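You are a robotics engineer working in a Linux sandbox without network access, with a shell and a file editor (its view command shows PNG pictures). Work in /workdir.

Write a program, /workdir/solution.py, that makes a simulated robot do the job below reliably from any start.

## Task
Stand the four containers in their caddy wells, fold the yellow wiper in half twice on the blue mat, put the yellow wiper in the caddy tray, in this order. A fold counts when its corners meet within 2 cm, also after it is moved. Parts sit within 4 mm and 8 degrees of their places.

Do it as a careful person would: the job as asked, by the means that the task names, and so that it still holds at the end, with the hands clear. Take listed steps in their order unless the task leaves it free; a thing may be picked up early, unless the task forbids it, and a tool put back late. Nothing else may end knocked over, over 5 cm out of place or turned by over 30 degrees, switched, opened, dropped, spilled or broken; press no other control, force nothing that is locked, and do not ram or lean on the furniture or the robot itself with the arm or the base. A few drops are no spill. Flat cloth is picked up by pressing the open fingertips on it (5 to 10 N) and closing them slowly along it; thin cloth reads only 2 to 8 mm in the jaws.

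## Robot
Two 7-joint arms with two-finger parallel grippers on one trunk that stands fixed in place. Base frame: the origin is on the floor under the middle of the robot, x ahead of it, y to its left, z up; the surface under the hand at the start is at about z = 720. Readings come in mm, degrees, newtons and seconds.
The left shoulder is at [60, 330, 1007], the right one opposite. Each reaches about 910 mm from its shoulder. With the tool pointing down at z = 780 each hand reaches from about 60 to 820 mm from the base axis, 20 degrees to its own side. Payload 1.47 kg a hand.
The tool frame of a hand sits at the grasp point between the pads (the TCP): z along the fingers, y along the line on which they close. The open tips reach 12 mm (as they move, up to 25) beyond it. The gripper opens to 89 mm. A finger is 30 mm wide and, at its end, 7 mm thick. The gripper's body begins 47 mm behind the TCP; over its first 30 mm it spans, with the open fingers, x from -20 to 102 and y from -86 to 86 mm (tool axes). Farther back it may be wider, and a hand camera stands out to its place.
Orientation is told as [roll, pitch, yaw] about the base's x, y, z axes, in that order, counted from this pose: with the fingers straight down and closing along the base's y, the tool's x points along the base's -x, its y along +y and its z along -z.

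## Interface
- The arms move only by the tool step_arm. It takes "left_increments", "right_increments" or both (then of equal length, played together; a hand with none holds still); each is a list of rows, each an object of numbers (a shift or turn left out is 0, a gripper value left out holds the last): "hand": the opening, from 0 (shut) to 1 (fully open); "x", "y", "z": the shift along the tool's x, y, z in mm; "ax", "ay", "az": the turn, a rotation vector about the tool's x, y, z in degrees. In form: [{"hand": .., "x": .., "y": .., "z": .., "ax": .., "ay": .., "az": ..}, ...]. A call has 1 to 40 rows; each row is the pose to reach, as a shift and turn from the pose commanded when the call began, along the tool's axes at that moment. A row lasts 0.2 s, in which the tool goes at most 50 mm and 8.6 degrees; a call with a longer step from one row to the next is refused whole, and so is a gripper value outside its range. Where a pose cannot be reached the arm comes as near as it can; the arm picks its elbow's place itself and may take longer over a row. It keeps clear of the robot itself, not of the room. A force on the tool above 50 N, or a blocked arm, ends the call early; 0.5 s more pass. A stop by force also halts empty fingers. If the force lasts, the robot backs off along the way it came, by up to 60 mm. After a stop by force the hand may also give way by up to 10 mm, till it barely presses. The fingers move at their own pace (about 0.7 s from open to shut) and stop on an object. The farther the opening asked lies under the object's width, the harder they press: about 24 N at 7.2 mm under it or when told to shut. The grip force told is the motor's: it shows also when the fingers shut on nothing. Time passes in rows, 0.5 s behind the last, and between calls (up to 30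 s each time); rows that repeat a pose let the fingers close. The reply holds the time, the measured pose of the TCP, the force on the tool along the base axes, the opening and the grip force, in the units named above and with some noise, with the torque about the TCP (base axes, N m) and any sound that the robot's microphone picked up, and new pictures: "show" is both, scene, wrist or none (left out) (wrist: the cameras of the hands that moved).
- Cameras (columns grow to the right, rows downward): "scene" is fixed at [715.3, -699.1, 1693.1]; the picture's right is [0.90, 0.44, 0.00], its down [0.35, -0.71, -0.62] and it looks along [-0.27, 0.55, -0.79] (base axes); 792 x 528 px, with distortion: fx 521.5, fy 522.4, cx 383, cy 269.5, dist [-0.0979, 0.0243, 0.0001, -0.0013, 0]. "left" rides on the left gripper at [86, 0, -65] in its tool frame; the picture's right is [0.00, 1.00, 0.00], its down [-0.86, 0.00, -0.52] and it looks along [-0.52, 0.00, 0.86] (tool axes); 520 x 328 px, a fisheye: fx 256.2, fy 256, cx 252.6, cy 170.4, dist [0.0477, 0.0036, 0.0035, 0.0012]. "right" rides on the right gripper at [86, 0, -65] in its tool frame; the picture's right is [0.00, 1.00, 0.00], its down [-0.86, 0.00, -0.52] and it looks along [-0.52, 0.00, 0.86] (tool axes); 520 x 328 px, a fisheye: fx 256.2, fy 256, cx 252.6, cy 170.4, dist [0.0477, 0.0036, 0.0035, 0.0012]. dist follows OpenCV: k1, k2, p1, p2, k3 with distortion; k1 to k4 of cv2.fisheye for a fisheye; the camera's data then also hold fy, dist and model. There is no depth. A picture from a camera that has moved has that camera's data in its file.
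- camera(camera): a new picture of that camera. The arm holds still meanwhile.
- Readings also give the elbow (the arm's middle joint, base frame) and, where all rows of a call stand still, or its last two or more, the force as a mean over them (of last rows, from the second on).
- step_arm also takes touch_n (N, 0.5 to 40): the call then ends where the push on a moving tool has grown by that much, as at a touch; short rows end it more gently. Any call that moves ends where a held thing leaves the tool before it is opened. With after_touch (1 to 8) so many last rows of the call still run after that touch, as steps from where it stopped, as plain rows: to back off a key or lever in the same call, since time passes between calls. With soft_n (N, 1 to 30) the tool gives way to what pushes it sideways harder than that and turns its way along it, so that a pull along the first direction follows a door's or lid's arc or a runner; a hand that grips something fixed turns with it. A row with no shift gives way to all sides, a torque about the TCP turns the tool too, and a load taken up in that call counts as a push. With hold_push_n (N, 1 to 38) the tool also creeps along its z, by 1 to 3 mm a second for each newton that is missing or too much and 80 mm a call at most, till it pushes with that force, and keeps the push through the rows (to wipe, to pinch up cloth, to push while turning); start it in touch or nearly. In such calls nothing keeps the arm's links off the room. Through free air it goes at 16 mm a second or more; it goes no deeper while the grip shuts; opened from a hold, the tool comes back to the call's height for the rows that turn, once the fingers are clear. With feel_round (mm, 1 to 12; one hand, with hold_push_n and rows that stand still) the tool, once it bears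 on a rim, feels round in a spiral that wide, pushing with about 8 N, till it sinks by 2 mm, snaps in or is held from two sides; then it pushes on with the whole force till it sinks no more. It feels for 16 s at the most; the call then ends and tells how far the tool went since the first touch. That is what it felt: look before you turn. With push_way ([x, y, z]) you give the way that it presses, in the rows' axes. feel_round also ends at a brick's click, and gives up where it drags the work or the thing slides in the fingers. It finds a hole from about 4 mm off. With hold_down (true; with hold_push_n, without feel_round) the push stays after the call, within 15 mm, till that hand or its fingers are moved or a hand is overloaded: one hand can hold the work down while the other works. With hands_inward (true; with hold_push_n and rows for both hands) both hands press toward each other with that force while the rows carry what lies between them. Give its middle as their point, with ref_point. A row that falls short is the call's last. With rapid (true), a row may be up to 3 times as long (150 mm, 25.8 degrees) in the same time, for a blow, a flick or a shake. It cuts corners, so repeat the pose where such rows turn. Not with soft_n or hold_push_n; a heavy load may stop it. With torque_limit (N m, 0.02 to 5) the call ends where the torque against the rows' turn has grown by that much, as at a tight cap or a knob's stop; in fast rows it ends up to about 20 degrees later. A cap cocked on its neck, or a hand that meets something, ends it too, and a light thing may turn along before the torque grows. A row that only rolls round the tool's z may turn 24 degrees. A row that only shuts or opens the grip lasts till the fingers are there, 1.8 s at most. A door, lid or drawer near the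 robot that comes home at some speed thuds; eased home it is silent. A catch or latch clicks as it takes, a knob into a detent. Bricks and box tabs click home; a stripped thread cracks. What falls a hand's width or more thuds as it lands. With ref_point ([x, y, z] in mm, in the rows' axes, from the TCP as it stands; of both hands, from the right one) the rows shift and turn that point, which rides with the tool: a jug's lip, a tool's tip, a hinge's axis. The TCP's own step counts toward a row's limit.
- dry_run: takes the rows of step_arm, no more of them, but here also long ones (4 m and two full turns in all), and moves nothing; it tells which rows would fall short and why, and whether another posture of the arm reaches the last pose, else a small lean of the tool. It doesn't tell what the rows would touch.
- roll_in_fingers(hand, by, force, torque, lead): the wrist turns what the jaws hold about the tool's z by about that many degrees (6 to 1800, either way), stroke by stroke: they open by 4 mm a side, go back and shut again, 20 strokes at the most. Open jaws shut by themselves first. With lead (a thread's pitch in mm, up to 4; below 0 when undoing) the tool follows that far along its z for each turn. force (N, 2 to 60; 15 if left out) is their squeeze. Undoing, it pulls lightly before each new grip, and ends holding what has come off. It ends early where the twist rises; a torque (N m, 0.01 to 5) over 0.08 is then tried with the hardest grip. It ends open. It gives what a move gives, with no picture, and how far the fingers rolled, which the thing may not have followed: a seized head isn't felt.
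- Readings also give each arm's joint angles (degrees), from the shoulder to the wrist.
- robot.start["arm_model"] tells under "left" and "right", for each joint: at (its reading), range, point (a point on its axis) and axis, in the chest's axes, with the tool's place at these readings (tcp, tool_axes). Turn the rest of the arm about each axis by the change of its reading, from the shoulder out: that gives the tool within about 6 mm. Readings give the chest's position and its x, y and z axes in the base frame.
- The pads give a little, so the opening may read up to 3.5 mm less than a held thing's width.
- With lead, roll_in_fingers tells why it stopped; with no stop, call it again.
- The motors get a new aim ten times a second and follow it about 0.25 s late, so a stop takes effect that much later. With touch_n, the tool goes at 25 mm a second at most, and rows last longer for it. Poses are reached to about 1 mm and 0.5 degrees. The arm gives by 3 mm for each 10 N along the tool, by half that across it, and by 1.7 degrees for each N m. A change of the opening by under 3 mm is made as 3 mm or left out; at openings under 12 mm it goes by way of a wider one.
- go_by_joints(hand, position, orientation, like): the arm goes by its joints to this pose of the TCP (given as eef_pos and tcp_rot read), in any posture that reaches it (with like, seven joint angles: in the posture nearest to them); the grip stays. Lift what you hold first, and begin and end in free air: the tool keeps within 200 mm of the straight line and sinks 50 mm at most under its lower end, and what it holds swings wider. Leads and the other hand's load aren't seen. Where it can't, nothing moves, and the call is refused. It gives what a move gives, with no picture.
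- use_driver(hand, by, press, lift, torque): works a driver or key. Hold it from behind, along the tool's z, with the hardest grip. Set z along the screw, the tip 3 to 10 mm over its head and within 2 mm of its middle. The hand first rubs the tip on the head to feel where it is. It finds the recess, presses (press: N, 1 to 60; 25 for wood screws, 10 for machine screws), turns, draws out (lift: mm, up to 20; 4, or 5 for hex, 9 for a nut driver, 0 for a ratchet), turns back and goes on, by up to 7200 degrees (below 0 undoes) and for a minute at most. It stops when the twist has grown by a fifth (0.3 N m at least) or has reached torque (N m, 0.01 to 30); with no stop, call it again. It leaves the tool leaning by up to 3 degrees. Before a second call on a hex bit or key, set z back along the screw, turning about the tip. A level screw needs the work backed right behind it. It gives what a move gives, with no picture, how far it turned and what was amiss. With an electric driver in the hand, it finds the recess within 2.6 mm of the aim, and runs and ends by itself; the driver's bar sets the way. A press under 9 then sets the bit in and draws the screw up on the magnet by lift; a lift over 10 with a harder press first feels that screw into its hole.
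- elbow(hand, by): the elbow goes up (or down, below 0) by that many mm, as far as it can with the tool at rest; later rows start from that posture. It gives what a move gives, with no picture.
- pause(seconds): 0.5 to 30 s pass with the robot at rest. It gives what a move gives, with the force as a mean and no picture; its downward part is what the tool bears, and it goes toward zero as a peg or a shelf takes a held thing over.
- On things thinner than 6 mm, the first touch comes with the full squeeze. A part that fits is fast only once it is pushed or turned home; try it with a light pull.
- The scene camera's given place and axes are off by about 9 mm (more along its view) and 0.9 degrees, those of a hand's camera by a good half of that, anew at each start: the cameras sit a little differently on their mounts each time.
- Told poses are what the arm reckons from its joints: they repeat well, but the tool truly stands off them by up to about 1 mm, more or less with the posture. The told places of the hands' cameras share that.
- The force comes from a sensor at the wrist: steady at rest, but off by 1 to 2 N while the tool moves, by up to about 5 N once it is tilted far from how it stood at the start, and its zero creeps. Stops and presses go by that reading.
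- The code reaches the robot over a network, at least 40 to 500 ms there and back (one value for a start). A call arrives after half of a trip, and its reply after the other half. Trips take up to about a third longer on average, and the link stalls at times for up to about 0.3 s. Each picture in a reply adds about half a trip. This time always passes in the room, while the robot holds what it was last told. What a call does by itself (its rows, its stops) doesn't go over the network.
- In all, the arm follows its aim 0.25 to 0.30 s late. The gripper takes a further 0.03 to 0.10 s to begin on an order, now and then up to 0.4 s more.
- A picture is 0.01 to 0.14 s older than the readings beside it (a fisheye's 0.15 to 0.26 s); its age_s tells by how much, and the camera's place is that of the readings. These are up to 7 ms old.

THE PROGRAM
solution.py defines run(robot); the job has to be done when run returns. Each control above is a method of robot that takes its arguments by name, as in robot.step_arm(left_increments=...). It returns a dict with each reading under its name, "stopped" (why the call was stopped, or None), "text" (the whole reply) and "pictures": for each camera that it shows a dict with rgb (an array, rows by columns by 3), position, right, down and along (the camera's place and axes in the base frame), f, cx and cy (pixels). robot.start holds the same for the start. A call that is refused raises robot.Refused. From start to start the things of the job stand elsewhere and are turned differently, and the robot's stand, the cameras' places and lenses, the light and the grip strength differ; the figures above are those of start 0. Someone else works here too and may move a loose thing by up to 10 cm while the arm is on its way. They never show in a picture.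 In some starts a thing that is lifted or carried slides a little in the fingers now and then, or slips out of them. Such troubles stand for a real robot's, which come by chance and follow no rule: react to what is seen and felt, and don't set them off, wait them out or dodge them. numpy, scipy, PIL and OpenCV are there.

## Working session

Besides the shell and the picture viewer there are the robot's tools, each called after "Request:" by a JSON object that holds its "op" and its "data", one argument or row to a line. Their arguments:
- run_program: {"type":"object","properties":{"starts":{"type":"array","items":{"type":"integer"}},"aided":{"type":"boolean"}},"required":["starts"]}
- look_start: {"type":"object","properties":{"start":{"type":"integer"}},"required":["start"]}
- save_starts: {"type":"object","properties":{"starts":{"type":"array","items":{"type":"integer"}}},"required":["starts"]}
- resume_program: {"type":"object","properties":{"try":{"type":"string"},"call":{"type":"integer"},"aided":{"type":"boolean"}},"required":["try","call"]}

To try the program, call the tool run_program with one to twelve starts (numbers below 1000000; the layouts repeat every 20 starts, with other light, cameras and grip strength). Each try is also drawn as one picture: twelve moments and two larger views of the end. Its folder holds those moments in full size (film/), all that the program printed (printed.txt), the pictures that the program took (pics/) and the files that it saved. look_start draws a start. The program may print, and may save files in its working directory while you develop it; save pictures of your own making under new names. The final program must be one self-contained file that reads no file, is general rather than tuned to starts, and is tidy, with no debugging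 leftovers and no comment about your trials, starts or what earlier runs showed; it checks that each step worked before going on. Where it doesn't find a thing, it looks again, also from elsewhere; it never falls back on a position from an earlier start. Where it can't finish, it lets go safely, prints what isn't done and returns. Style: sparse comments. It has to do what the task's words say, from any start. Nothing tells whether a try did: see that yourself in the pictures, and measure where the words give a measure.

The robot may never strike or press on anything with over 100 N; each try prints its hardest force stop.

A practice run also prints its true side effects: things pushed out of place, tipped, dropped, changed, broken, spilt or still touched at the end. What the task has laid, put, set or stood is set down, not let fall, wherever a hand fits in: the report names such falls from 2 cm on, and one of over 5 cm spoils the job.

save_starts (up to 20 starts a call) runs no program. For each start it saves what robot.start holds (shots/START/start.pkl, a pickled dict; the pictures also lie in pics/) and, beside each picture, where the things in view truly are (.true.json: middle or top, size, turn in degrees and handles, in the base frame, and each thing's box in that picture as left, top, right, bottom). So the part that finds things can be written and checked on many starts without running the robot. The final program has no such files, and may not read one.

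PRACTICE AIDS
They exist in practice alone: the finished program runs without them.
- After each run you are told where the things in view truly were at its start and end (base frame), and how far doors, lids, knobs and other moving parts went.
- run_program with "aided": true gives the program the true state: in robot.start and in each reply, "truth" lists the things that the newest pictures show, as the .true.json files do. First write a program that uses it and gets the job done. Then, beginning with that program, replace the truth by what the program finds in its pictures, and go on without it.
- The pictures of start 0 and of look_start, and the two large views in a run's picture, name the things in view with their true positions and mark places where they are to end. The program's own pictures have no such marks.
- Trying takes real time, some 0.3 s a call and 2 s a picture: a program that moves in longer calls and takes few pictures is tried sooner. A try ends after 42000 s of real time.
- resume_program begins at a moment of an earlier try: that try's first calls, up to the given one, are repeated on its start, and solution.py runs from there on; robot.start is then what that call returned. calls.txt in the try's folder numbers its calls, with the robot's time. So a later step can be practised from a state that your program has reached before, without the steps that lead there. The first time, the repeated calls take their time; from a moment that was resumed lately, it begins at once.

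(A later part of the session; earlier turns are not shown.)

```bash
cd /workdir; cat src/p4_cloth.py
```

```text
# ---------------------------------------------------------------- the wiper

NARROW_OPENING, PINCH_OPENING, WIDE_OPENING = 33.0, 44.0, 80.0
HANG_HEIGHT, BUNDLE_RADIUS, DIAGONAL = 312.0, 56.0, 335.0
# Near a corner's tip the fingers gather all the layers that lie there, a narrow pinch farther in only the top one.
TIP_DEPTH, TOP_LAYER_DEPTH = 18.0, 44.0
SPREAD_ROUNDS, FOLD_TRIES = 24, 14
# What the jaws read on a small and on a full ridge of one layer, and on one of two layers.
TOP_LAYER, ONE_LAYER, TWO_LAYERS = (1.7, 3.1), (1.7, 4.2), (3.3, 8.6)

# The fingertips of both hands, on a line that runs from the right to the left one. `left` and `right` are the yaws
# counted from that line, so that 0 and 180 have the cameras face each other; `lean` tips the fingers across the line
# and `splay` toward each other.
Pair = namedtuple("Pair", "x y line gap height left right lean splay", defaults=(0.0, 0.0))

# A place to take the wiper: `out` points away from the cloth, `belief` is how likely it is one of its own corners.
Hold = namedtuple("Hold", "tip out depth belief")


def pair_poses(pair):
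    poses = {}
    for hand in HANDS:
        out = SIDE[hand] * heading(pair.line)
        upright = over_mat(pair[:2] + pair.gap / 2 * out, pair.height, pair.line + getattr(pair, hand))
        poses[hand] = tilted(upright, pair.lean * heading(pair.line - 90) - pair.splay * out)
    return poses


def pair_of(left, right):
    middle, across = (fingertips(left) + fingertips(right)) / 2, (fingertips(left) - fingertips(right))[:2]
    line = wrap(bearing(across) - 90) + 90
    return Pair(*middle[:2], line, norm(across), middle[2] - MAT_Z, left.yaw - line, right.yaw - line)


def shifted(pair, ahead, **changes):
    """The pair, moved across its line."""
    x, y = np.array(pair[:2]) + ahead * heading(pair.line - 90)
    return pair._replace(x=x, y=y, **changes)


def splay_for(gap):
    return 0.3 * max(236 - gap, 0)


def hands_apart(poses):
    """Whether two upright hands, each taken as four discs, keep clear of each other and of the other arm."""
    for hand, other in itertools.permutations(HANDS):
        arm = np.linspace(SHOULDER[other][:2], poses[other][:2], 20)
        if norm(arm - poses[hand][:2]).min() < 0.6 * (arm_span(other, poses[other]) - 350):
            return False
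    centres, radii = np.array([(0, 0), (-68, 0), (0, 62), (0, -62)]), np.array([60, 44, 30, 30])
    left, right = (pose[:2] + turned(centres, pose.yaw) for pose in poses.values())
    return (norm(left[:, None] - right) > radii[:, None] + radii).all()


class Wiper:
    """Looks at the wiper and handles it with one hand or both."""

    def __init__(self, bench):
        self.bench, self.arms = bench, bench.arms
        self.spot = bench.heap.mean(0) if len(bench.heap) else np.array([bench.middle, 0.0])
        self.near_edge = bench.middle - MAT_DEPTH / 2
        bench.heap = np.zeros((0, 2))

    @property
    def lane(self):
        """The y at which the open wiper lies clear of the caddy."""
        return max(0.0, self.bench.obstacles()[:, 1].max() + 224)

    def look(self, hands=HANDS):
        """The wiper's outline, from over its middle."""
        elsewhere = [np.array([self.bench.middle - 30, y]) for y in (-250, 300, 30)]
        for attempt in range(7):
            options = [(h, view_pose(self.spot, 400 + 10 * attempt, yaw)) for h in hands for yaw in (180, 150, 210)]
            hand, pose = max(options, key=lambda o: min(reach_margin(*o), 40) - 0.1 * abs(o[1].yaw - 180) - SIDE[o[0]])
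            self.make_room([OTHER[hand]], self.spot[1])
            view = self.bench.look_from({hand: within_reach(hand, pose)})[hand]
            try:
                outline = Outline(view, self.spot, self.near_edge, self.bench.ground(self.spot) + 2)
            except Trouble:
                if not elsewhere:
                    raise
                self.spot = elsewhere.pop()
                continue
            shift, self.spot = norm(outline.middle - self.spot), outline.middle
            show(outline)  #D
            if shift < 90 and (outline.shown(outline.points, 3).all() or attempt > 2):
                return outline
        raise Trouble("the wiper cannot be seen whole")

    def make_room(self, hands, y):
        """Take these hands well to their own sides of y."""
        aside = {h: self.arms.pose(h)._replace(x=400, y=y + 350 * SIDE[h], z=980, pitch=0, roll=0) for h in hands
                 if SIDE[h] * (self.arms.pose(h).y - y) < 330}
        self.arms.rise(aside, TRAVEL_Z)
        if aside:
            self.arms.move({h: p._replace(yaw=azimuth(h, p) + 180 + np.clip(wrist_turn(h, p), -110, 110))
                            for h, p in aside.items()}, speed=240)

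    def held(self, hand):
        return 0.7 < self.arms.width(hand) < 16

    def can_touch(self, hand, pose, opening=PINCH_OPENING):
        bench = self.bench
        return (reachable(hand, pose, 8, 150) and pose.x > self.near_edge + 8
                and bench.clearance([pose], opening, bench.obstacles())[0] > 4)

    def can_take(self, pair):
        return all(self.can_touch(h, pose) for h, pose in pair_poses(pair).items())

    def reach_down(self, poses, opening, travel=TRAVEL_Z):
        """Bring the fingertips to poses just over the wiper, from above."""
        arms = self.arms
        over = {h: p._replace(z=travel) for h, p in poses.items()}
        if len(poses) == 2:
            pair = pair_of(*over.values())
            over = pair_poses(pair._replace(gap=max(pair.gap, 250)))
        arms.rise(poses, travel)
        arms.raise_elbows()
        arms.go({h: within_reach(h, p) for h, p in over.items()}, opening=opening, speed=240)
        arms.raise_elbows()
        arms.go({h: p._replace(z=p.z + 45) for h, p in poses.items()})
        arms.go(poses, speed=90)

    def press(self, hands, push):
        """Close the fingers slowly, pressing them down with this force."""
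        arms, options = self.arms, {"hold_push_n": push} if push else {}
        for _ in range(3):
            start = max(arms.width(h) for h in hands)
            ramp = np.r_[[start] * 4, np.arange(start - 7, 13, -7), 0]
            if not arms.send({h: [{"hand": min(float(w) / JAW_SPAN, 1.0)} for w in ramp] for h in hands}, **options):
                break
        if min(arms.read(h, "gripper_force") for h in hands) < 12:
            arms.grip(hands, 0)
        note("  press", {h: (arms.width(h), float(arms.pose(h).z)) for h in hands})  #D

    def pinch(self, poses, opening=PINCH_OPENING, push=8):
        self.reach_down(poses, opening)
        self.press(poses, push)
        if not all(self.held(h) for h in poses):
            raise Trouble("the fingers gathered no cloth")

    def reads(self, hands, widths):
        return all(widths[0] < self.arms.width(h) < widths[1] for h in hands)

    def unpinch(self, hands, opening=PINCH_OPENING):
        """Open the fingers while pressing them down, which draws the ridge flat again."""
        ramp = np.r_[np.arange(14, opening, 7), opening + 5, opening + 5] / JAW_SPAN
        self.arms.send({h: [{"hand": min(float(w), 1.0)} for w in ramp] for h in hands}, hold_push_n=7)
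        for z in (765, 790):
            self.arms.rise(hands, z)

    def draw(self, hand, poses, speed=80.0):
        """Move one hand through these poses, holding the wiper."""
        for pose in poses:
            self.arms.go({hand: within_reach(hand, pose)}, speed=speed)
            if not self.held(hand):
                raise Trouble("the wiper slipped out")

    def pair(self):
        return pair_of(*(self.arms.pose(h) for h in HANDS))

    def sweep(self, pairs, speed=110.0, hands=HANDS):
        """Move the hands through these places, holding the wiper."""
        tracks = {h: [] for h in hands}
        for a, b in zip(np.array(pairs), np.array(pairs[1:])):
            way = Pair(*(b - a))
            turn = max(abs(way.line + way.left), abs(way.line + way.right), abs(way.line)) + norm(way[-2:])
            steps = int(np.ceil(max(norm([way.x, way.y, way.gap, way.height]) / (0.2 * speed), turn / 6, 1)))
            for share in np.linspace(0, 1, steps + 1)[1:]:
                for hand in hands:
                    tracks[hand].append(within_reach(hand, pair_poses(Pair(*(a + (b - a) * share)))[hand]))
        self.spot = np.array(pairs[-1][:2])
        if self.arms.play(tracks) or not all(self.held(h) for h in hands):
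            raise Trouble("the wiper slipped out")
        if any(norm(self.arms.read(h, "eef_pos") - tracks[h][-1][:3]) > 14 for h in hands):
            raise Trouble("the hands fell short")

    def over_the_edge(self, hang, low):
        """The way down in front of the bench and back over its edge, which wipes out hems and pleats."""
        back = hang._replace(x=self.near_edge - 45, line=90, lean=-22)
        return [back, back._replace(height=low), shifted(back, 150, height=min(low, 70))]

    def release(self, hands, opening=22.0):
        self.arms.grip(hands, opening)
        self.arms.rise(hands, TRAVEL_Z)

    def let_go(self):
        """Draw whatever is still held down onto the mat and open the hands."""
        arms = self.arms
        holding = [h for h in HANDS if self.held(h) and arms.pose(h).z > 790]
        free = [h for h in HANDS if h not in holding]
        if free:
            self.release(free, PINCH_OPENING)
        if holding:
            poses = {h: arms.pose(h) for h in holding}
            middle = np.mean([fingertips(p) for p in poses.values()], 0)
            shift = np.array([min(self.bench.middle, 560), self.lane + 60]) - middle[:2]
            shift = shift * min(1, (middle[2] - MAT_Z) / max(norm(shift), 1))
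            self.make_room(free, middle[1] + shift[1] / 2)
            arms.move({h: within_reach(h, Pose(*(p[:2] + shift), 765, *p[3:])) for h, p in poses.items()}, speed=110)
            self.spot = middle[:2] + shift / 2
            self.release(holding, PINCH_OPENING)
        arms.park(HANDS)


class Spreading:
    """Lays the wiper out hand over hand.

    Hung from one corner and any other place and then drawn onto the mat, it trails a neighbouring corner.
    The hand at the first corner keeps its hold while the other one takes that second corner.
    """

    def __init__(self, wiper):
        self.wiper, self.arms, self.bench = wiper, wiper.arms, wiper.bench
        self.chance = np.random.default_rng(0)
        self.holding = {}
        self.passes = self.span = 0
        self.crumpled, self.flapped = True, False

    @staticmethod
    def holds(outline, depth):
        """The tips of the outline, and places along it that are no corner."""
        points = outline.points
        found = [Hold(c.tip, bearing(-c.legs.sum(0)), depth if c.quality > 0.5 else TIP_DEPTH,
                      c.quality + 0.4 * (c.tip[0] < points[:, 0].min() + 25)) for c in outline.corners()]
        normals = bearing((np.roll(points, -20, 0) - np.roll(points, 20, 0)).T) - 90
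        return found + [Hold(p, out, 24, 0.0) for p, out in zip(points[::30], normals[::30])
                        if outline.at(outline.depth, [p - 24 * heading(out)])[0] > 17]

    def grips(self, hand, hold):
        """The poses in which this hand can take a hold, with its camera over the cloth."""
        spot = hold.tip - hold.depth * heading(hold.out)
        poses = (wound(hand, over_mat(spot, 8, hold.out + turn)) for turn in (0, 20, -20, 40, -40))
        return (pose for pose in poses if self.wiper.can_touch(hand, pose) and self.has_room(hand, pose))

    def has_room(self, hand, pose):
        if not self.holding:
            return True
        held = self.arms.pose(OTHER[hand])
        span = np.subtract(pose[:2], held[:2])
        return norm(span) > 145 and SIDE[hand] * span[1] > 0 and hands_apart({hand: pose, OTHER[hand]: held})

    def first_holds(self, outline, known):
        """Hands and holds: those known to be good, then the sides of a crumpled wiper or the tips of any other."""
        def worth(hold):
            return (-np.sign(hold.belief) if self.crumpled else min(hold.belief, 0.9)) + 0.1 * self.chance.normal()

        holds = sorted(self.holds(outline, TOP_LAYER_DEPTH), key=worth, reverse=True)
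        return [(hand, hold) for hold in known + holds for hand in HANDS]

    def next_holds(self, outline, anchor):
        """The free hand and its holds, first the one that is most likely the corner next to the held one."""
        held = self.arms.pose(anchor)[:2]

        def worth(hold):
            distance = norm(hold.tip - held)
            return hold.belief - max(distance - 340, 0) / 80 - max(250 - distance, 0) / 300 + 0.04 * self.chance.normal()

        holds = sorted(self.holds(outline, TOP_LAYER_DEPTH if self.span > DIAGONAL else TIP_DEPTH), key=worth, reverse=True)
        tip = holds[0].tip
        if by_side() and self.holding[anchor] > 0.1 and holds[0].belief > 0.85 and norm(tip - held) > CLOTH + 10:
            # Hung by two opposite corners, the wiper would bring the other two onto each other.
            around = np.roll(outline.points, -norm(outline.points - tip).argmin(), 0)
            holds[:0] = [Hold(around[k], bearing(around[k + 15] - around[k - 15]) - 90, 22, 0.0) for k in (80, -80)]
        note("  far", norm(tip - held), self.holding, self.span)  #D
        return [(OTHER[anchor], hold) for hold in holds]

    def gather(self, hand, hold):
        """Pinch a hold, farther and farther in till the fingers have a single layer."""
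        wiper, arms, pose = self.wiper, self.arms, next(self.grips(hand, hold))
        for depth in hold.depth + np.array([0, 5, 28, 50]):
            spot = Pose(*(hold.tip - depth * heading(hold.out)), *pose[2:])
            opening = PINCH_OPENING if depth < TOP_LAYER_DEPTH else NARROW_OPENING
            if depth == hold.depth:
                wiper.reach_down({hand: spot}, opening, 840 if self.holding else TRAVEL_Z)
            elif wiper.can_touch(hand, spot) and self.has_room(hand, spot):
                arms.move({hand: arms.pose(hand)._replace(z=spot.z)})
                wiper.unpinch([hand])
                arms.go({hand: spot._replace(z=785)}, opening=opening)
                arms.go({hand: spot}, speed=90)
            else:
                break
            wiper.press([hand], 7)
            arms.move({hand: spot._replace(z=spot.z + 22)}, speed=60)
            note("  lifted", depth, arms.width(hand))  #D
            single = wiper.reads([hand], ONE_LAYER if opening == PINCH_OPENING else TOP_LAYER)
            if single or self.crumpled and wiper.held(hand):
                break
        if not wiper.held(hand):
            raise Trouble("the fingers gathered no cloth")
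        return single

    def take(self, options):
        """Take the first of these holds that is within reach."""
        hand, hold = next(((h, hold) for h, hold in options if any(self.grips(h, hold))), (None, None))
        if hand is None:
            raise Trouble("the wiper cannot be taken where it lies")
< truncated lines 301-370 >
...wiper, OTHER[anchor]
        spot = np.array([max(wiper.near_edge + 160, 420), self.arms.pose(anchor).y - 240 * SIDE[anchor]])
        self.arms.raise_elbows()
        view = self.bench.look_from({hand: within_reach(hand, view_pose(spot, 400, 180))})[hand]
        outline = Outline(view, spot, wiper.near_edge)
        show(outline)  #D
        return outline

    @staticmethod
    def crossing(outline, length):
        """The pair at both sides of the wiper, this far from its near edge; None unless that edge lies whole."""
        tips = sorted((c.tip for c in outline.corners() if c.quality > 0.4), key=lambda tip: tip[0])[:2]
        if len(tips) < 2 or abs(norm(tips[0] - tips[1]) - CLOTH + 3) > 10:
            return None
        ends = []
        for tip, way in zip(sorted(tips, key=lambda tip: -tip[1]), (-1, 1)):
            side = np.roll(outline.points, -norm(outline.points - tip).argmin(), 0)[::way]
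            ends.append(side[np.argmax(norm(side - tip) > length - 1)])
        left, right = ends
        return Pair(*(left + right) / 2, bearing(left - right), norm(left - right) - 28, 8, 180, 180)

    def midline(self, outline):
        """The pair at both ends of the middle line, if the wiper lies flat to well beyond it."""
        take, beyond = (self.crossing(outline, length) for length in (CLOTH / 2, 205))
        if take: note("  midline?", self.crossing(outline, 1).gap + 28, take.gap + 28, beyond.gap + 28, np.array(take))  #D
        flat = take and all(CLOTH - short < pair.gap + 28 < CLOTH + 4 for pair, short in ((take, 18), (beyond, 23)))
        return take if flat and self.wiper.can_take(take) else None

    def hemline(self, outline):
        take = self.crossing(outline, CLOTH / 8)
        wide = take and take.gap > 235 and outline.mask.sum() > 0.6 * CLOTH ** 2
        return take if wide and self.wiper.can_take(take) else None

    def turn_over(self, take):
        """Lift the wiper along its near edge, so that it hangs without pleats, and lay it out from there."""
        wiper = self.wiper
        wiper.pinch(pair_poses(take))
        self.holding = dict.fromkeys(HANDS, 1.0)
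        hang = take._replace(x=take.x + 40, line=90, gap=CLOTH - 30, height=275)
        wiper.sweep([wiper.pair(), take._replace(gap=hang.gap, height=50), hang])
        peek("turn hang")  #D
        self.lay(hang, "left")
        self.holding = {}
        wiper.release(HANDS, 34)

    def hand_over(self):
        """Lay the wiper out from the new hold, and keep only the better hold unless a whole edge has come to lie."""
        hang, anchor = self.hang(), max(self.holding, key=self.holding.get)
        peek("hang")  #D
        end, self.span, self.flapped = self.lay(hang, anchor), hang.gap, False
        if len(self.holding) == 2:
            self.put_down(OTHER[anchor], end)
            if 185 < end.gap < 300:
                outline = self.look_beside(anchor)
                self.flapped = end.gap < 255 and outline.depth.max() > 85
                note("  FLAP", self.flapped, outline.depth.max(), bool(self.hemline(outline)))  #D
                if self.hemline(outline):
                    self.put_down(anchor, end)
        if self.holding:
            self.draw_aside(anchor)

    def round(self, known):
        """Take a new hold and lay the wiper out again, unless it is ready to be folded."""
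        if self.holding:
            self.passes += 1
            if self.passes > 6:
                raise Trouble("a pleat does not come out")
            anchor, = self.holding
            outline = self.look_beside(anchor)
            note("  BULK", outline.depth.max())  #D
            if outline.depth.max() > BUNDLE_RADIUS:
                self.take(self.next_holds(outline, anchor))
            elif self.passes > 1 and self.wiper.reads([anchor], ONE_LAYER):
                # What is rolled up between two hands unrolls when it hangs from one.
                self.passes = 0
            else:
                raise Trouble("the wiper lies in a bundle")
        else:
            outline, self.passes = self.wiper.look(), 0
            if take := self.midline(outline):
                return take
            if take := self.hemline(outline):
                return self.turn_over(take)
            self.take(self.first_holds(outline, known))
        return self.hand_over()

    def run(self, known):
        """Spread the wiper, beginning with a known hold if there is one; gives the pair that takes it for the first fold."""
        self.holding = {}
        for count in range(SPREAD_ROUNDS):
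            note("ROUND", count, "t", self.arms.state["t"], self.holding); time_up(self.arms.state["t"] + (0 if count else 150))  #D
            try:
                if take := self.round([] if count else known):
                    return take
            except Trouble as trouble:
                note("TROUBLE", str(trouble), self.arms.state["t"]); dump(self.arms)  #D
                print(f"Taking the wiper anew, since {trouble}.")
                self.holding = {}
                self.wiper.let_go()
        raise Trouble("the wiper does not lie flat")


class Folding:
    """Folds the wiper in half by lifting it at both ends of the fold line and laying the halves down together."""

    def __init__(self, wiper):
        self.wiper, self.arms = wiper, wiper.arms

    def gather(self, take, opening, push, widths):
        """Pinch the fold line, and again if a ridge has jammed in the fingers or lacks a layer."""
        wiper = self.wiper
        wiper.pinch(pair_poses(take), opening, push)
        for change in (-4, 2):
            if not wiper.reads(HANDS, widths):
                wiper.unpinch(HANDS, opening)
                wiper.pinch(pair_poses(take), opening + change, push)

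    def first(self, take):
        """Leaves a strip that points away from the robot, with the fold on its right."""
        wiper = self.wiper
        self.gather(take, PINCH_OPENING, 8, (1.7, 3.8))
        hang = take._replace(height=158, gap=CLOTH - 30)
        wiper.sweep([wiper.pair(), hang], 80)
        peek("fold hang")  #D
        radius, pivot = 228, max(wiper.lane - 20, wiper.near_edge - 320)
        high, low, _ = wiper.over_the_edge(hang._replace(y=pivot + radius), 55)
        arc = [Pair(*((low.x, pivot) + radius * heading(line)), line, *low[3:]) for line in np.linspace(90, 12, 14)]
        end = shifted(arc[-1], 50, height=12, lean=-25)
        wiper.sweep([hang, high, low], 120)
        wiper.sweep([*arc, end], 90)
        wiper.release(HANDS)
        wiper.spot = np.array(shifted(end, -62)[:2])

    def strip_middle(self):
        """The pair at both ends of the line across the strip's middle."""
        outline = self.wiper.look()
        middle, turn, size = outline.rectangle()
        flaw = np.abs((np.abs(turned(outline.points - middle, -turn)) - size / 2).max(1)).max()
        spans("strip flaw %.1f" % flaw, turn, None, False)  #D
        if np.any(np.abs(size - [CLOTH, CLOTH / 2 - 2]) > 8) or flaw > 8:
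            raise Trouble("the first fold is uneven")
        return Pair(*(middle - 2 * heading(turn + 90)), turn + 90, 114, 3, 180, 0, splay=1)

    def second(self):
        """Leaves a packet with the new fold on its far side. A wide pinch takes both layers alike."""
        wiper, take = self.wiper, self.strip_middle()
        self.gather(take, WIDE_OPENING, variant(), TWO_LAYERS)
        wiper.bench.look("left"); spans("pinched v%d" % _D["n"], take.line - 90, take[:2], False)  #D
        hang = take._replace(height=150, splay=4)
        high, low, _ = wiper.over_the_edge(hang._replace(y=wiper.lane + 40), 55)
        laid = [shifted(low, ahead, height=13, lean=-30) for ahead in (130, 260)]
        wiper.sweep([take, hang, high, low, shifted(low, 70), *laid], 80)
        wiper.release(HANDS)
        wiper.spot = np.array(shifted(laid[-1], -50)[:2])


class Packet:
    """The twice folded wiper. Its diagonal runs from the closed corner to the tip, where the four loose ones lie."""

    def __init__(self, wiper):
        self.wiper, self.arms, self.bench = wiper, wiper.arms, wiper.bench
        self.diagonal = 135.0
        self.outline = self.tip = self.stagger = None

    def is_square(self):
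        self.outline = outline = self.wiper.look()
        _, turn, size = outline.rectangle()
        self.diagonal += wrap(turn + 45 - self.diagonal, 90)
        self.tip = outline.tips(self.diagonal).mean(0)
        inside = self.tip - 30 * heading(self.diagonal)
        width = sum(np.median(outline.extent(inside, self.diagonal + way, [-6, 0, 6])) for way in (-45, 135))
        self.stagger = max(width - CLOTH / 2 + 4, 0)
        note("  PACKET size", size, "stagger", self.stagger, "heel", norm(np.subtract(*outline.tips(self.diagonal + 90))), "diagonal", self.diagonal, "true", stack3(self))  #D
        return np.all(np.abs(size - CLOTH / 2) < 14)

    def at_tip(self, depth, height):
        return over_mat(self.tip - depth * heading(self.diagonal), height, self.diagonal)

    def measure(self, hand):
        """How far the corners are fanned out, seen from above, and how far one stands up, seen from low down."""
        bench, out, ground = self.bench, heading(self.diagonal), self.bench.ground(self.tip) + 1
        self.wiper.make_room([OTHER[hand]], self.tip[1])
        poses = view_pose(self.tip - 22 * out, 175, self.diagonal), view_pose(self.tip - 165 * out, 80, self.diagonal, -25)
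        above, low = (bench.look_from({hand: within_reach(hand, pose)}, rise=False)[hand] for pose in poses)
        self.arms.rise([hand], 800)
        top, side = (Outline(v, self.tip, self.wiper.near_edge, ground, palest) for v, palest in ((above, 0.2), (low, 0.14)))
        tips = top.tips(self.diagonal)
        self.tip = tips.mean(0)
        seen = side.extent(low.origin[:2], self.diagonal, np.arange(-24, 25, 2)).max(initial=1)
        curl = (1 - ((tips - low.origin[:2]) @ out).max() / seen) * (low.origin[2] - ground)
        spread = norm(tips[0] - tips[1])
        fan = max(spread, self.stagger, spread / 2 + top.setback(self.tip, self.diagonal))
        note("  MEASURE v%d fan" % _D["n"], spread, "curl", curl, "back", top.setback(self.tip, self.diagonal), "true", stack3(self))  #D
        return fan if top.is_plain(self.tip, self.diagonal) else np.inf, abs(curl)

    def smooth(self):
        """Stroke corners that stand up down toward the tip."""
        for depth, height, speed in ((36, 50, 200), (36, 11, 90), (8, 8, 40)):
            self.arms.go({"left": self.at_tip(depth, height)._replace(yaw=self.diagonal + 90)}, speed=speed, opening=0)
        self.arms.send({"left": [{"z": 0.0}] * 8}, hold_push_n=1.8)
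        self.arms.rise(["left"], 800)

    def tidy(self):
        """Bring the four corners together; tells whether they meet."""
        fan, curl = self.measure("left")
        for limit in (9, 12):
            if curl > limit and fan < 16:
                self.smooth()
                fan, curl = self.measure("left")
        return np.hypot(fan, curl) < 20

    def store(self):
        """Draw the wiper by its closed corner low over the rim into the tray; tells whether it lies there folded."""
        wiper, bench = self.wiper, self.bench
        spot = self.outline.tips(self.diagonal + 180).mean(0) + 13 * heading(self.diagonal)
        wiper.make_room(["left"], spot[1])
        bench.look_at_caddy()
        wiper.pinch({"right": over_mat(spot, 6, self.diagonal)}, 70, 4)
        wiper.draw("right", [over_mat(spot, 30, self.diagonal)], 50)
        for goal in bench.caddy[:2] + turned([(-45, 190), (-40, -20), (-10, -58), (36, -72)], bench.caddy[2]):
            way, track = bearing(spot - goal), []
            spots = np.linspace(spot, goal, int(norm(goal - spot) / 14) + 2)
            for spot in spots[1:]:
                self.diagonal += np.degrees(norm(spots[1] - spots[0]) / 125) * np.sin(np.radians(way - self.diagonal))
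                track.append(within_reach("right", tilted(over_mat(spot, 36, self.diagonal), (12, 0)), 180))
            wiper.spot = spot + 85 * heading(self.diagonal)
            if self.arms.play({"right": track}) or not wiper.held("right"):
                raise Trouble("the wiper slipped out")
        wiper.draw("right", [track[-1]._replace(z=track[-1].z - 24)], 40)
        wiper.release(["right"], 40)
        return self.is_square() and bench.in_tray(self.outline.points, -4).all() and np.hypot(*self.measure("right")) < 18.5


def fold_and_store(bench):
    """Tells whether the wiper lies folded in the tray; a fold that has not come out is shaken open and made again."""
    wiper = Wiper(bench)
    spreading, folding, loose = Spreading(wiper), Folding(wiper), []
    for _ in range(FOLD_TRIES):
        try:
            take = spreading.run(loose)
            note("FLAT", wiper.arms.state["t"])  #D
            folding.first(take)
            folding.second()
            packet = Packet(wiper)
            if packet.is_square() and packet.tidy() and packet.is_square() and packet.store() and go_on():
                return True
            note("REDO", wiper.arms.state["t"])  #D
            loose = [Hold(packet.tip + 66 * heading(packet.diagonal - 135), packet.diagonal, 50, 0.0) if by_side() else Hold(packet.tip, packet.diagonal, TOP_LAYER_DEPTH, 1.0)]
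        except Trouble as trouble:
            note("TROUBLE", str(trouble), wiper.arms.state["t"]); dump(wiper.arms)  #D
            print(f"Trying again, since {trouble}.")
            loose = []
            wiper.let_go()
    return False


# ---------------------------------------------------------------- the job

def do_job(bench, to_do):
    """Work off the steps in their order, striking each from the list once it is seen to be done."""
    for shift in (0, 70, -40, 130):
        try:
            bench.survey(shift)
            break
        except Trouble as trouble:
            print(f"Looking again, since {trouble}.")
    else:
        raise Trouble("the mat and the caddy were not found")
    containers = Containers(bench)
    containers.run()
    save_bench(bench); note("CLOTH", len(bench.seated), bench.arms.state["t"], bench.middle, bench.caddy)  #D
    for container in bench.seated:
        del to_do[container]
    if len(bench.seated) == len(CONTAINERS) and fold_and_store(bench):
        del to_do["wiper"]
        containers.confirm()
        to_do.update({c: f"the {c.name} has left its well" for c in CONTAINERS if c not in bench.seated})


def run(robot):
    bench = Bench(robot)
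    to_do = {c: f"the {c.name} does not stand in its well" for c in CONTAINERS}
    to_do["wiper"] = "the wiper does not lie folded in the tray"
    try:
        do_job(bench, to_do)
    except (Trouble, robot.Refused) as trouble:
        print(f"Giving up, since {trouble}.")
        Containers(bench).empty_hands()
    bench.arms.park(HANDS)
    note("RESULT", not to_do, bench.arms.state["t"])  #D
    print("Not done: " + "; ".join(to_do.values()) + "." if to_do else "Done.")
```

```bash
cd /workdir; sed -n 298,375p src/p4_cloth.py; cat dev/m2.py; cat dev/dbg.py
```

```text
        hand, hold = next(((h, hold) for h, hold in options if any(self.grips(h, hold))), (None, None))
        if hand is None:
            raise Trouble("the wiper cannot be taken where it lies")
        note("  HOLD", hand, hold.tip, hold.out, float(hold.belief), "depth", hold.depth, "true", nearest_true(hold.tip))  #D
        if not self.holding:
            self.arms.park([OTHER[hand]])
        belief = (hold.belief + 0.1) * (1 if self.gather(hand, hold) else 0.4)
        self.holding = {hand: belief, **{h: 0.3 * earlier for h, earlier in self.holding.items()}}
        self.crumpled = False

    def stretch(self, pair):
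        """Draw the hands apart till the cloth between them is taut."""
        def pull():
            return (self.arms.read("right", "force") - self.arms.read("left", "force"))[:2] @ heading(pair.line) / 2
        slack = pull()
        while pull() - slack < 0.9 and pair.gap < 385:
            wider = pair._replace(gap=pair.gap + (6 if 245 < pair.gap < 285 else 10))
            self.wiper.sweep([pair, wider], 60)
            pair = wider
        note("  stretch", pair.gap, pull(), slack)  #D
        return pair._replace(gap=pair.gap - 7)

    def hang(self):
        """Lift the wiper so that it hangs free, and taut where both hands hold it."""
        wiper = self.wiper
        hang = Pair(wiper.near_edge / 2 + 280, wiper.lane + 80, 90, 260, HANG_HEIGHT, 0, 180)
        newest = next(iter(self.holding))
        if len(self.holding) == 1:
            self.arms.park([OTHER[newest]])
            wiper.draw(newest, [self.arms.pose(newest)._replace(z=MAT_Z + 400), pair_poses(hang)[newest]], 150)
            return hang
        take = wiper.pair()
        gap, inward = take.gap - 15, getattr(hang, newest)
        high = take._replace(x=np.clip(take.x, 400, 560), height=190, gap=gap, splay=splay_for(gap))
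        if self.flapped:
            hang = hang._replace(left=185, right=0)
        hang = hang._replace(gap=gap, splay=high.splay, **{newest: np.clip(getattr(take, newest), inward - 40, inward + 40)})
        wiper.sweep([take, take._replace(height=50, splay=high.splay), high, hang], 130)
        return self.stretch(hang)

    def lay(self, hang, anchor):
        """Draw the hanging wiper over the bench's edge onto the mat."""
        wiper = self.wiper
        right = wiper.lane + (55 if anchor == "right" else max(140 - hang.gap, -85))
        start = hang._replace(y=right + hang.gap / 2, splay=splay_for(hang.gap))
        end = start._replace(x=min(wiper.near_edge + 325, 725 - np.clip(hang.gap - 280, 0, 70)), height=20)
        if "right" not in self.holding:
            start, end = start._replace(y=start.y - 270), end._replace(y=end.y - 40)
        self.arms.raise_elbows(self.holding)
        wiper.sweep([hang, *wiper.over_the_edge(start, 120), end], hands=self.holding)
        wiper.spot = np.array(shifted(end, -135)[:2])
        return end

    def put_down(self, hand, end):
        """Let go of a hold, brushing it outward so that it comes to lie flat."""
        self.arms.grip([hand], 11 + self.arms.width(hand))
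        clear = pair_poses(shifted(end, 24, gap=end.gap + 48, height=12))[hand]
        self.arms.move({hand: within_reach(hand, clear)}, speed=40)
        self.wiper.release([hand], 34)
        del self.holding[hand]

    def draw_aside(self, anchor):
        """Swing the trailing end toward the free hand, and leave the cloth slack.

        An edge that was held at both ends lies folded over as a flap; turning the held corner inward undoes that fold.
        """
        side, tip = SIDE[anchor], fingertips(self.arms.pose(anchor))[:2]
        way, yaw = np.clip(self.wiper.lane + 350 - tip[1], 40, 170), 180 + side * (60 if self.flapped else -125)
        out, slack = (over_mat(tip + [x, side * y], 20, yaw) for x, y in ((-15, way), (-27, way - 17)))
        self.wiper.draw(anchor, [out, tilted(slack, (0, -22 * (anchor == "left")))])

    def look_beside(self, anchor):
        wiper, hand = self.wiper, OTHER[anchor]
        spot = np.array([max(wiper.near_edge + 160, 420), self.arms.pose(anchor).y - 240 * SIDE[anchor]])
        self.arms.raise_elbows()
        view = self.bench.look_from({hand: within_reach(hand, view_pose(spot, 400, 180))})[hand]
        outline = Outline(view, spot, wiper.near_edge)
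        show(outline)  #D
SPREAD_ROUNDS, FOLD_TRIES, FOLDS_WANTED, TIME_CAP, VARIANTS = 24, 14, 3, 1350, [6]
_run = run
def run(robot):
    try:
        _run(robot)
    except TimeUp:
        note("RESULT timeup")
    except Exception as t:
        import traceback; note("CRASH", traceback.format_exc()[-900:])
    note("wall", time.time() - _D["t0"])


import pickle, time
np.set_printoptions(precision=1, suppress=True, linewidth=200)
_log = open("log.txt", "w")
_D = dict(n=0, truth={}, t0=time.time())
def note(*a):
    print(*[("%.2f" % x if isinstance(x, (float, np.floating)) else x) for x in a], file=_log, flush=True)
def keep(hand, reply, mount):
    _D["n"] += 1
    for t in reply.get("truth") or []:
        _D["truth"][t["name"]] = t
    pickle.dump((reply["pictures"][hand], mount, reply.get("truth")), open("v%03d_%s.pkl" % (_D["n"], hand), "wb"))
def off(c, spot):
    t = _D["truth"].get(c.name)
    return "v%d" % _D["n"], (np.round(spot - t["centre"][:2], 1).tolist() if t else None)
def corners_true():
    t = _D["truth"].get("yellow wiper")
    return np.array(t["own_corners"]) if t else None
def tell(tag):
    C = corners_true()
    if C is not None:
        note("  T", tag, str(C.astype(int).tolist()).replace(" ", ""), "d", str(np.r_[norm(C - np.roll(C, -1, 0)), norm(C[:2] - C[2:])].round().astype(int).tolist()).replace(" ", ""), _D["truth"]["yellow wiper"]["lies_open"])
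def peek(tag):
    if _D.get("aided"):
        r = _D["robot"].camera(camera="scene")
        for t in r.get("truth") or []:
            _D["truth"][t["name"]] = t
        tell(tag)
_look = Bench.look
def _look2(self, hand):
    _D["robot"], _D["aided"] = self.robot, "truth" in self.robot.start
    _D["view"] = _look(self, hand)
    return _D["view"]
Bench.look = _look2
def show(o):
    import sys; tag = sys._getframe(2).f_code.co_name; tag = sys._getframe(3).f_code.co_name if tag == 'look' else tag
    v = _D["view"]; c = o.middle; H = 225
    im = np.ascontiguousarray(v.sample(v.rgb, lift(plane_grid(c, H, 1.0), 722))[::-1, ::-1, ::-1]).astype(np.uint8)
    px = lambda p: (int(round(H - (p[1] - c[1]))), int(round(H - (p[0] - c[0]))))
    for k in o.corners():
        cv2.putText(im, "%d" % (k.quality * 100), px(k.tip - 16 * k.legs.sum(0) + [-5, 10]), 0, .5, (255, 255, 255), 1)
    C = corners_true()
    for i, p in enumerate(C if C is not None else []):
        cv2.circle(im, px(p), 2, (0, 0, 255), -1); cv2.putText(im, str(i), px(p + [3, -3, 0]), 0, .5, (0, 0, 255), 1)
    cv2.putText(im, "v%d %s (%d,%d)" % (_D["n"], tag, *c), (3, 16), 0, .55, (0, 255, 0), 2)
    cv2.imwrite("c%03d.png" % _D["n"], im)
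    tell("v%d %s" % (_D["n"], tag))
def save_bench(b):
    pickle.dump((b.mounts, b.middle, b.caddy, b.heap, b.gains, b.ends), open("bench.pkl", "wb"))
def load_bench(robot, path):
    b = Bench(robot)
    b.arms.state = robot.pause(seconds=0.5)
    b.mounts, b.middle, b.caddy, b.heap, *more = pickle.load(open(path, "rb"))
    if more: b.gains, b.ends = more
    b.seated = set(CONTAINERS)
    _D["robot"], _D["aided"] = robot, "truth" in robot.start
    return b
def pairs_true(tag):
    C = corners_true()
    if C is not None:
        note("  P", tag, {"%d%d" % (i, j): (C[i] - C[j]).astype(int).tolist() for i in range(4) for j in range(i) if norm(C[i] - C[j]) < 70})
def dump(arms, tag=""):
    note("  DUMP", tag, arms.state["stopped"], [l for l in arms.state["text"].split("\n") if not l.startswith(("left_", "right_", "chest", "t:", "left joints", "right joints"))])
    for h in HANDS:
        note("    ", h, np.array(arms.pose(h)), arms.read(h, "joint angles"), arms.read(h, "elbow"), arms.width(h))
def pick_case(cases, first):
    import os
    case = cases[int(os.path.basename(os.getcwd())[:3]) - first]
    note("case", case)
    return case
def short(arms):
    for l in arms.state["text"].split("\n"):
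        if "out of reach" in l or "left the tool" in l or "blocked" in l:
            note("  SHORT", l.replace("out of reach, approached as far as the arm can", "")[:150], [np.round(arms.pose(h)).astype(int).tolist() for h in HANDS], "t", arms.state["t"])
def stack_true(p):
    C = corners_true()
    return None if C is None else (turned(C[:, :2] - p.tip, -p.diagonal).T.round().astype(int).tolist(), round(true_gap()))
def true_gap():
    C = corners_true()
    return norm(C[:, None] - C).max()
def closeups(p):
    if not p.bench.in_tray(p.middle, -60) and p.fan < 50 and np.all(np.abs(p.size - 148) < 28):
        for d in (-130, 0, 130):
            p.arms.move({"right": within_reach("right", view_pose(p.tip + d * heading(p.diagonal), 165, p.diagonal + 90))}, rest=2, speed=240)
            p.bench.look("right")
        note("  closeups", _D["n"] - 2)
def my_start():
    import os
    return int(os.getcwd().split("start")[-1])
def stack3(p):
    C = corners_true()
    if C is None: return None
    d = C - C.mean(0)
    return np.vstack([turned(d[:, :2], -p.diagonal).T, C[:, 2] - 720]).round().astype(int).tolist(), round(true_gap())
def nearest_true(tip):
    C = corners_true()
    if C is None: return None
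    d = norm(C[:, :2] - tip)
    return int(d.argmin()), np.sort(d)[:2].round().tolist()
def along_true(tip, turn):
    C = corners_true()
    return None if C is None else ((C[:, :2] - tip) @ heading(turn)).round().tolist()
def spans(tag, turn, centre=None, look=True):
    if not _D.get("aided"): return
    if look and tag != "strip":
        for t in _D["robot"].camera(camera="scene").get("truth") or []: _D["truth"][t["name"]] = t
    C = corners_true(); L = turned(C[:, :2] - (C[:, :2].mean(0) if centre is None else centre), -turn)
    note("  LOCAL", tag, str(np.c_[L, C[:, 2] - 720].round().astype(int).tolist()).replace(" ", ""))
def variant():
    _D["folds"] = _D.get("folds", 0) + 1
    v = VARIANTS[(_D["folds"] + my_start()) % len(VARIANTS)]
    note("VARIANT", v)
    return v
def go_on():
    note("PASSED", _D["folds"])
    return _D["folds"] >= FOLDS_WANTED
class TimeUp(Exception): pass
def time_up(t):
    if t > TIME_CAP: raise TimeUp()
FOLDS_WANTED, TIME_CAP, VARIANTS = 1, 1e9, [76]
def by_side():
    return my_start() % 2
```

```bash
cd /workdir; cat dev/sum.py; cat dev/moved.py; ls runs | tail -30; nproc
```

```text
import sys,glob,re
for d in sorted(glob.glob('/workdir/runs/%s_start*'%sys.argv[1]),key=lambda d:int(d.split('start')[-1])):
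    s=d.split('start')[-1]
    if len(sys.argv)>2 and s not in sys.argv[2:]: continue
    L=open(d+'/log.txt').read().split('\n'); out='== %s:'%s; cloth=False
    for l in L:
        w=l.split()
        if not w: continue
        if w[0]=='CLOTH': cloth=True; out+=' seated %s t%s near%d\n'%(w[1],w[2][:-3],float(w[3])-205)
        elif w[0]=='TROUBLE': out+=' !(%s)'%' '.join(w[1:])[:60].split('[')[0]
        elif w[0] in('CRASH','RESULT','REDO','PASSED'): out+=' '+l[:200]+('\n' if w[0]=='REDO' else '')
        elif w[0]=='SHORT': out+=' <%s>'%l[8:110]
        elif not cloth: continue
        elif w[0]=='ROUND': out+=' |'
        elif w[0]=='HOLD': m=re.search(r'(\S+) (?:span|depth) .* true (.*)',l); t=re.findall(r'\d+',m[2]); out+=' %s q%s c%s'%(w[1][0]+'D'*('depth 44' in l),m[1][:3],'%s:%s'%tuple(t[:2]) if t else '')
        elif w[0]=='press': out+=' w'+','.join(re.findall(r'\(([\d.-]+),',l))
        elif w[0]=='lifted': out+='>'+w[2][:-1]
        elif w[0]=='FLAP': out+=' OK' if w[3]=='True' else ' F' if w[1]=='True' else ''
        elif w[0]=='BULK': out+=' b'+w[1][:-3]
        elif w[0]=='stretch': out+=' g'+w[1][:-3]
        elif w[0]=='midline?': out+=' m'+'/'.join('%d'%float(x) for x in re.findall(r'[\d.]+',l)[:3])
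        elif w[0]=='FLAT': out+=' FLAT t%s\n'%w[1][:-3]
        elif w[0] in('LOCAL','VARIANT'): out+=' '+' '.join(w[1:])
        elif w[0]=='PACKET': out+='\n  P'+l.split('size')[1].replace(' ','',0).replace(', ',',').replace('diagonal','d')
        elif w[0]=='MEASURE': out+='\n  M '+' '.join(w[1:]).replace(', ',',')
    print(out)
import pickle,glob,sys,numpy as np
for d in sorted(glob.glob('/workdir/runs/%s_start*'%sys.argv[1])):
    last={}
    for f in sorted(glob.glob(d+'/v*.pkl')):
        T=pickle.load(open(f,'rb'))[2] or []
        for t in T:
            if t['name'] in ('laser line leaflet','wipe-down caddy'):
                c=np.array(t['centre']); n=t['name']
                if n in last and np.abs(c-last[n][0]).max()>1.5: print(d[-11:],n,last[n][1],'->',f.split('/')[-1],last[n][0],c)
                last[n]=c,f.split('/')[-1]
137_start33
137_start37
137_start38
138_start20
138_start26
138_start27
138_start29
138_start30
138_start32
138_start33
138_start34
138_start35
138_start36
138_start38
138_start39
142_start40
142_start41
142_start42
142_start43
142_start44
142_start45
142_start46
142_start47
142_start48
142_start49
142_start50
142_start51
143_start50
144_start41
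145_start41
2
```

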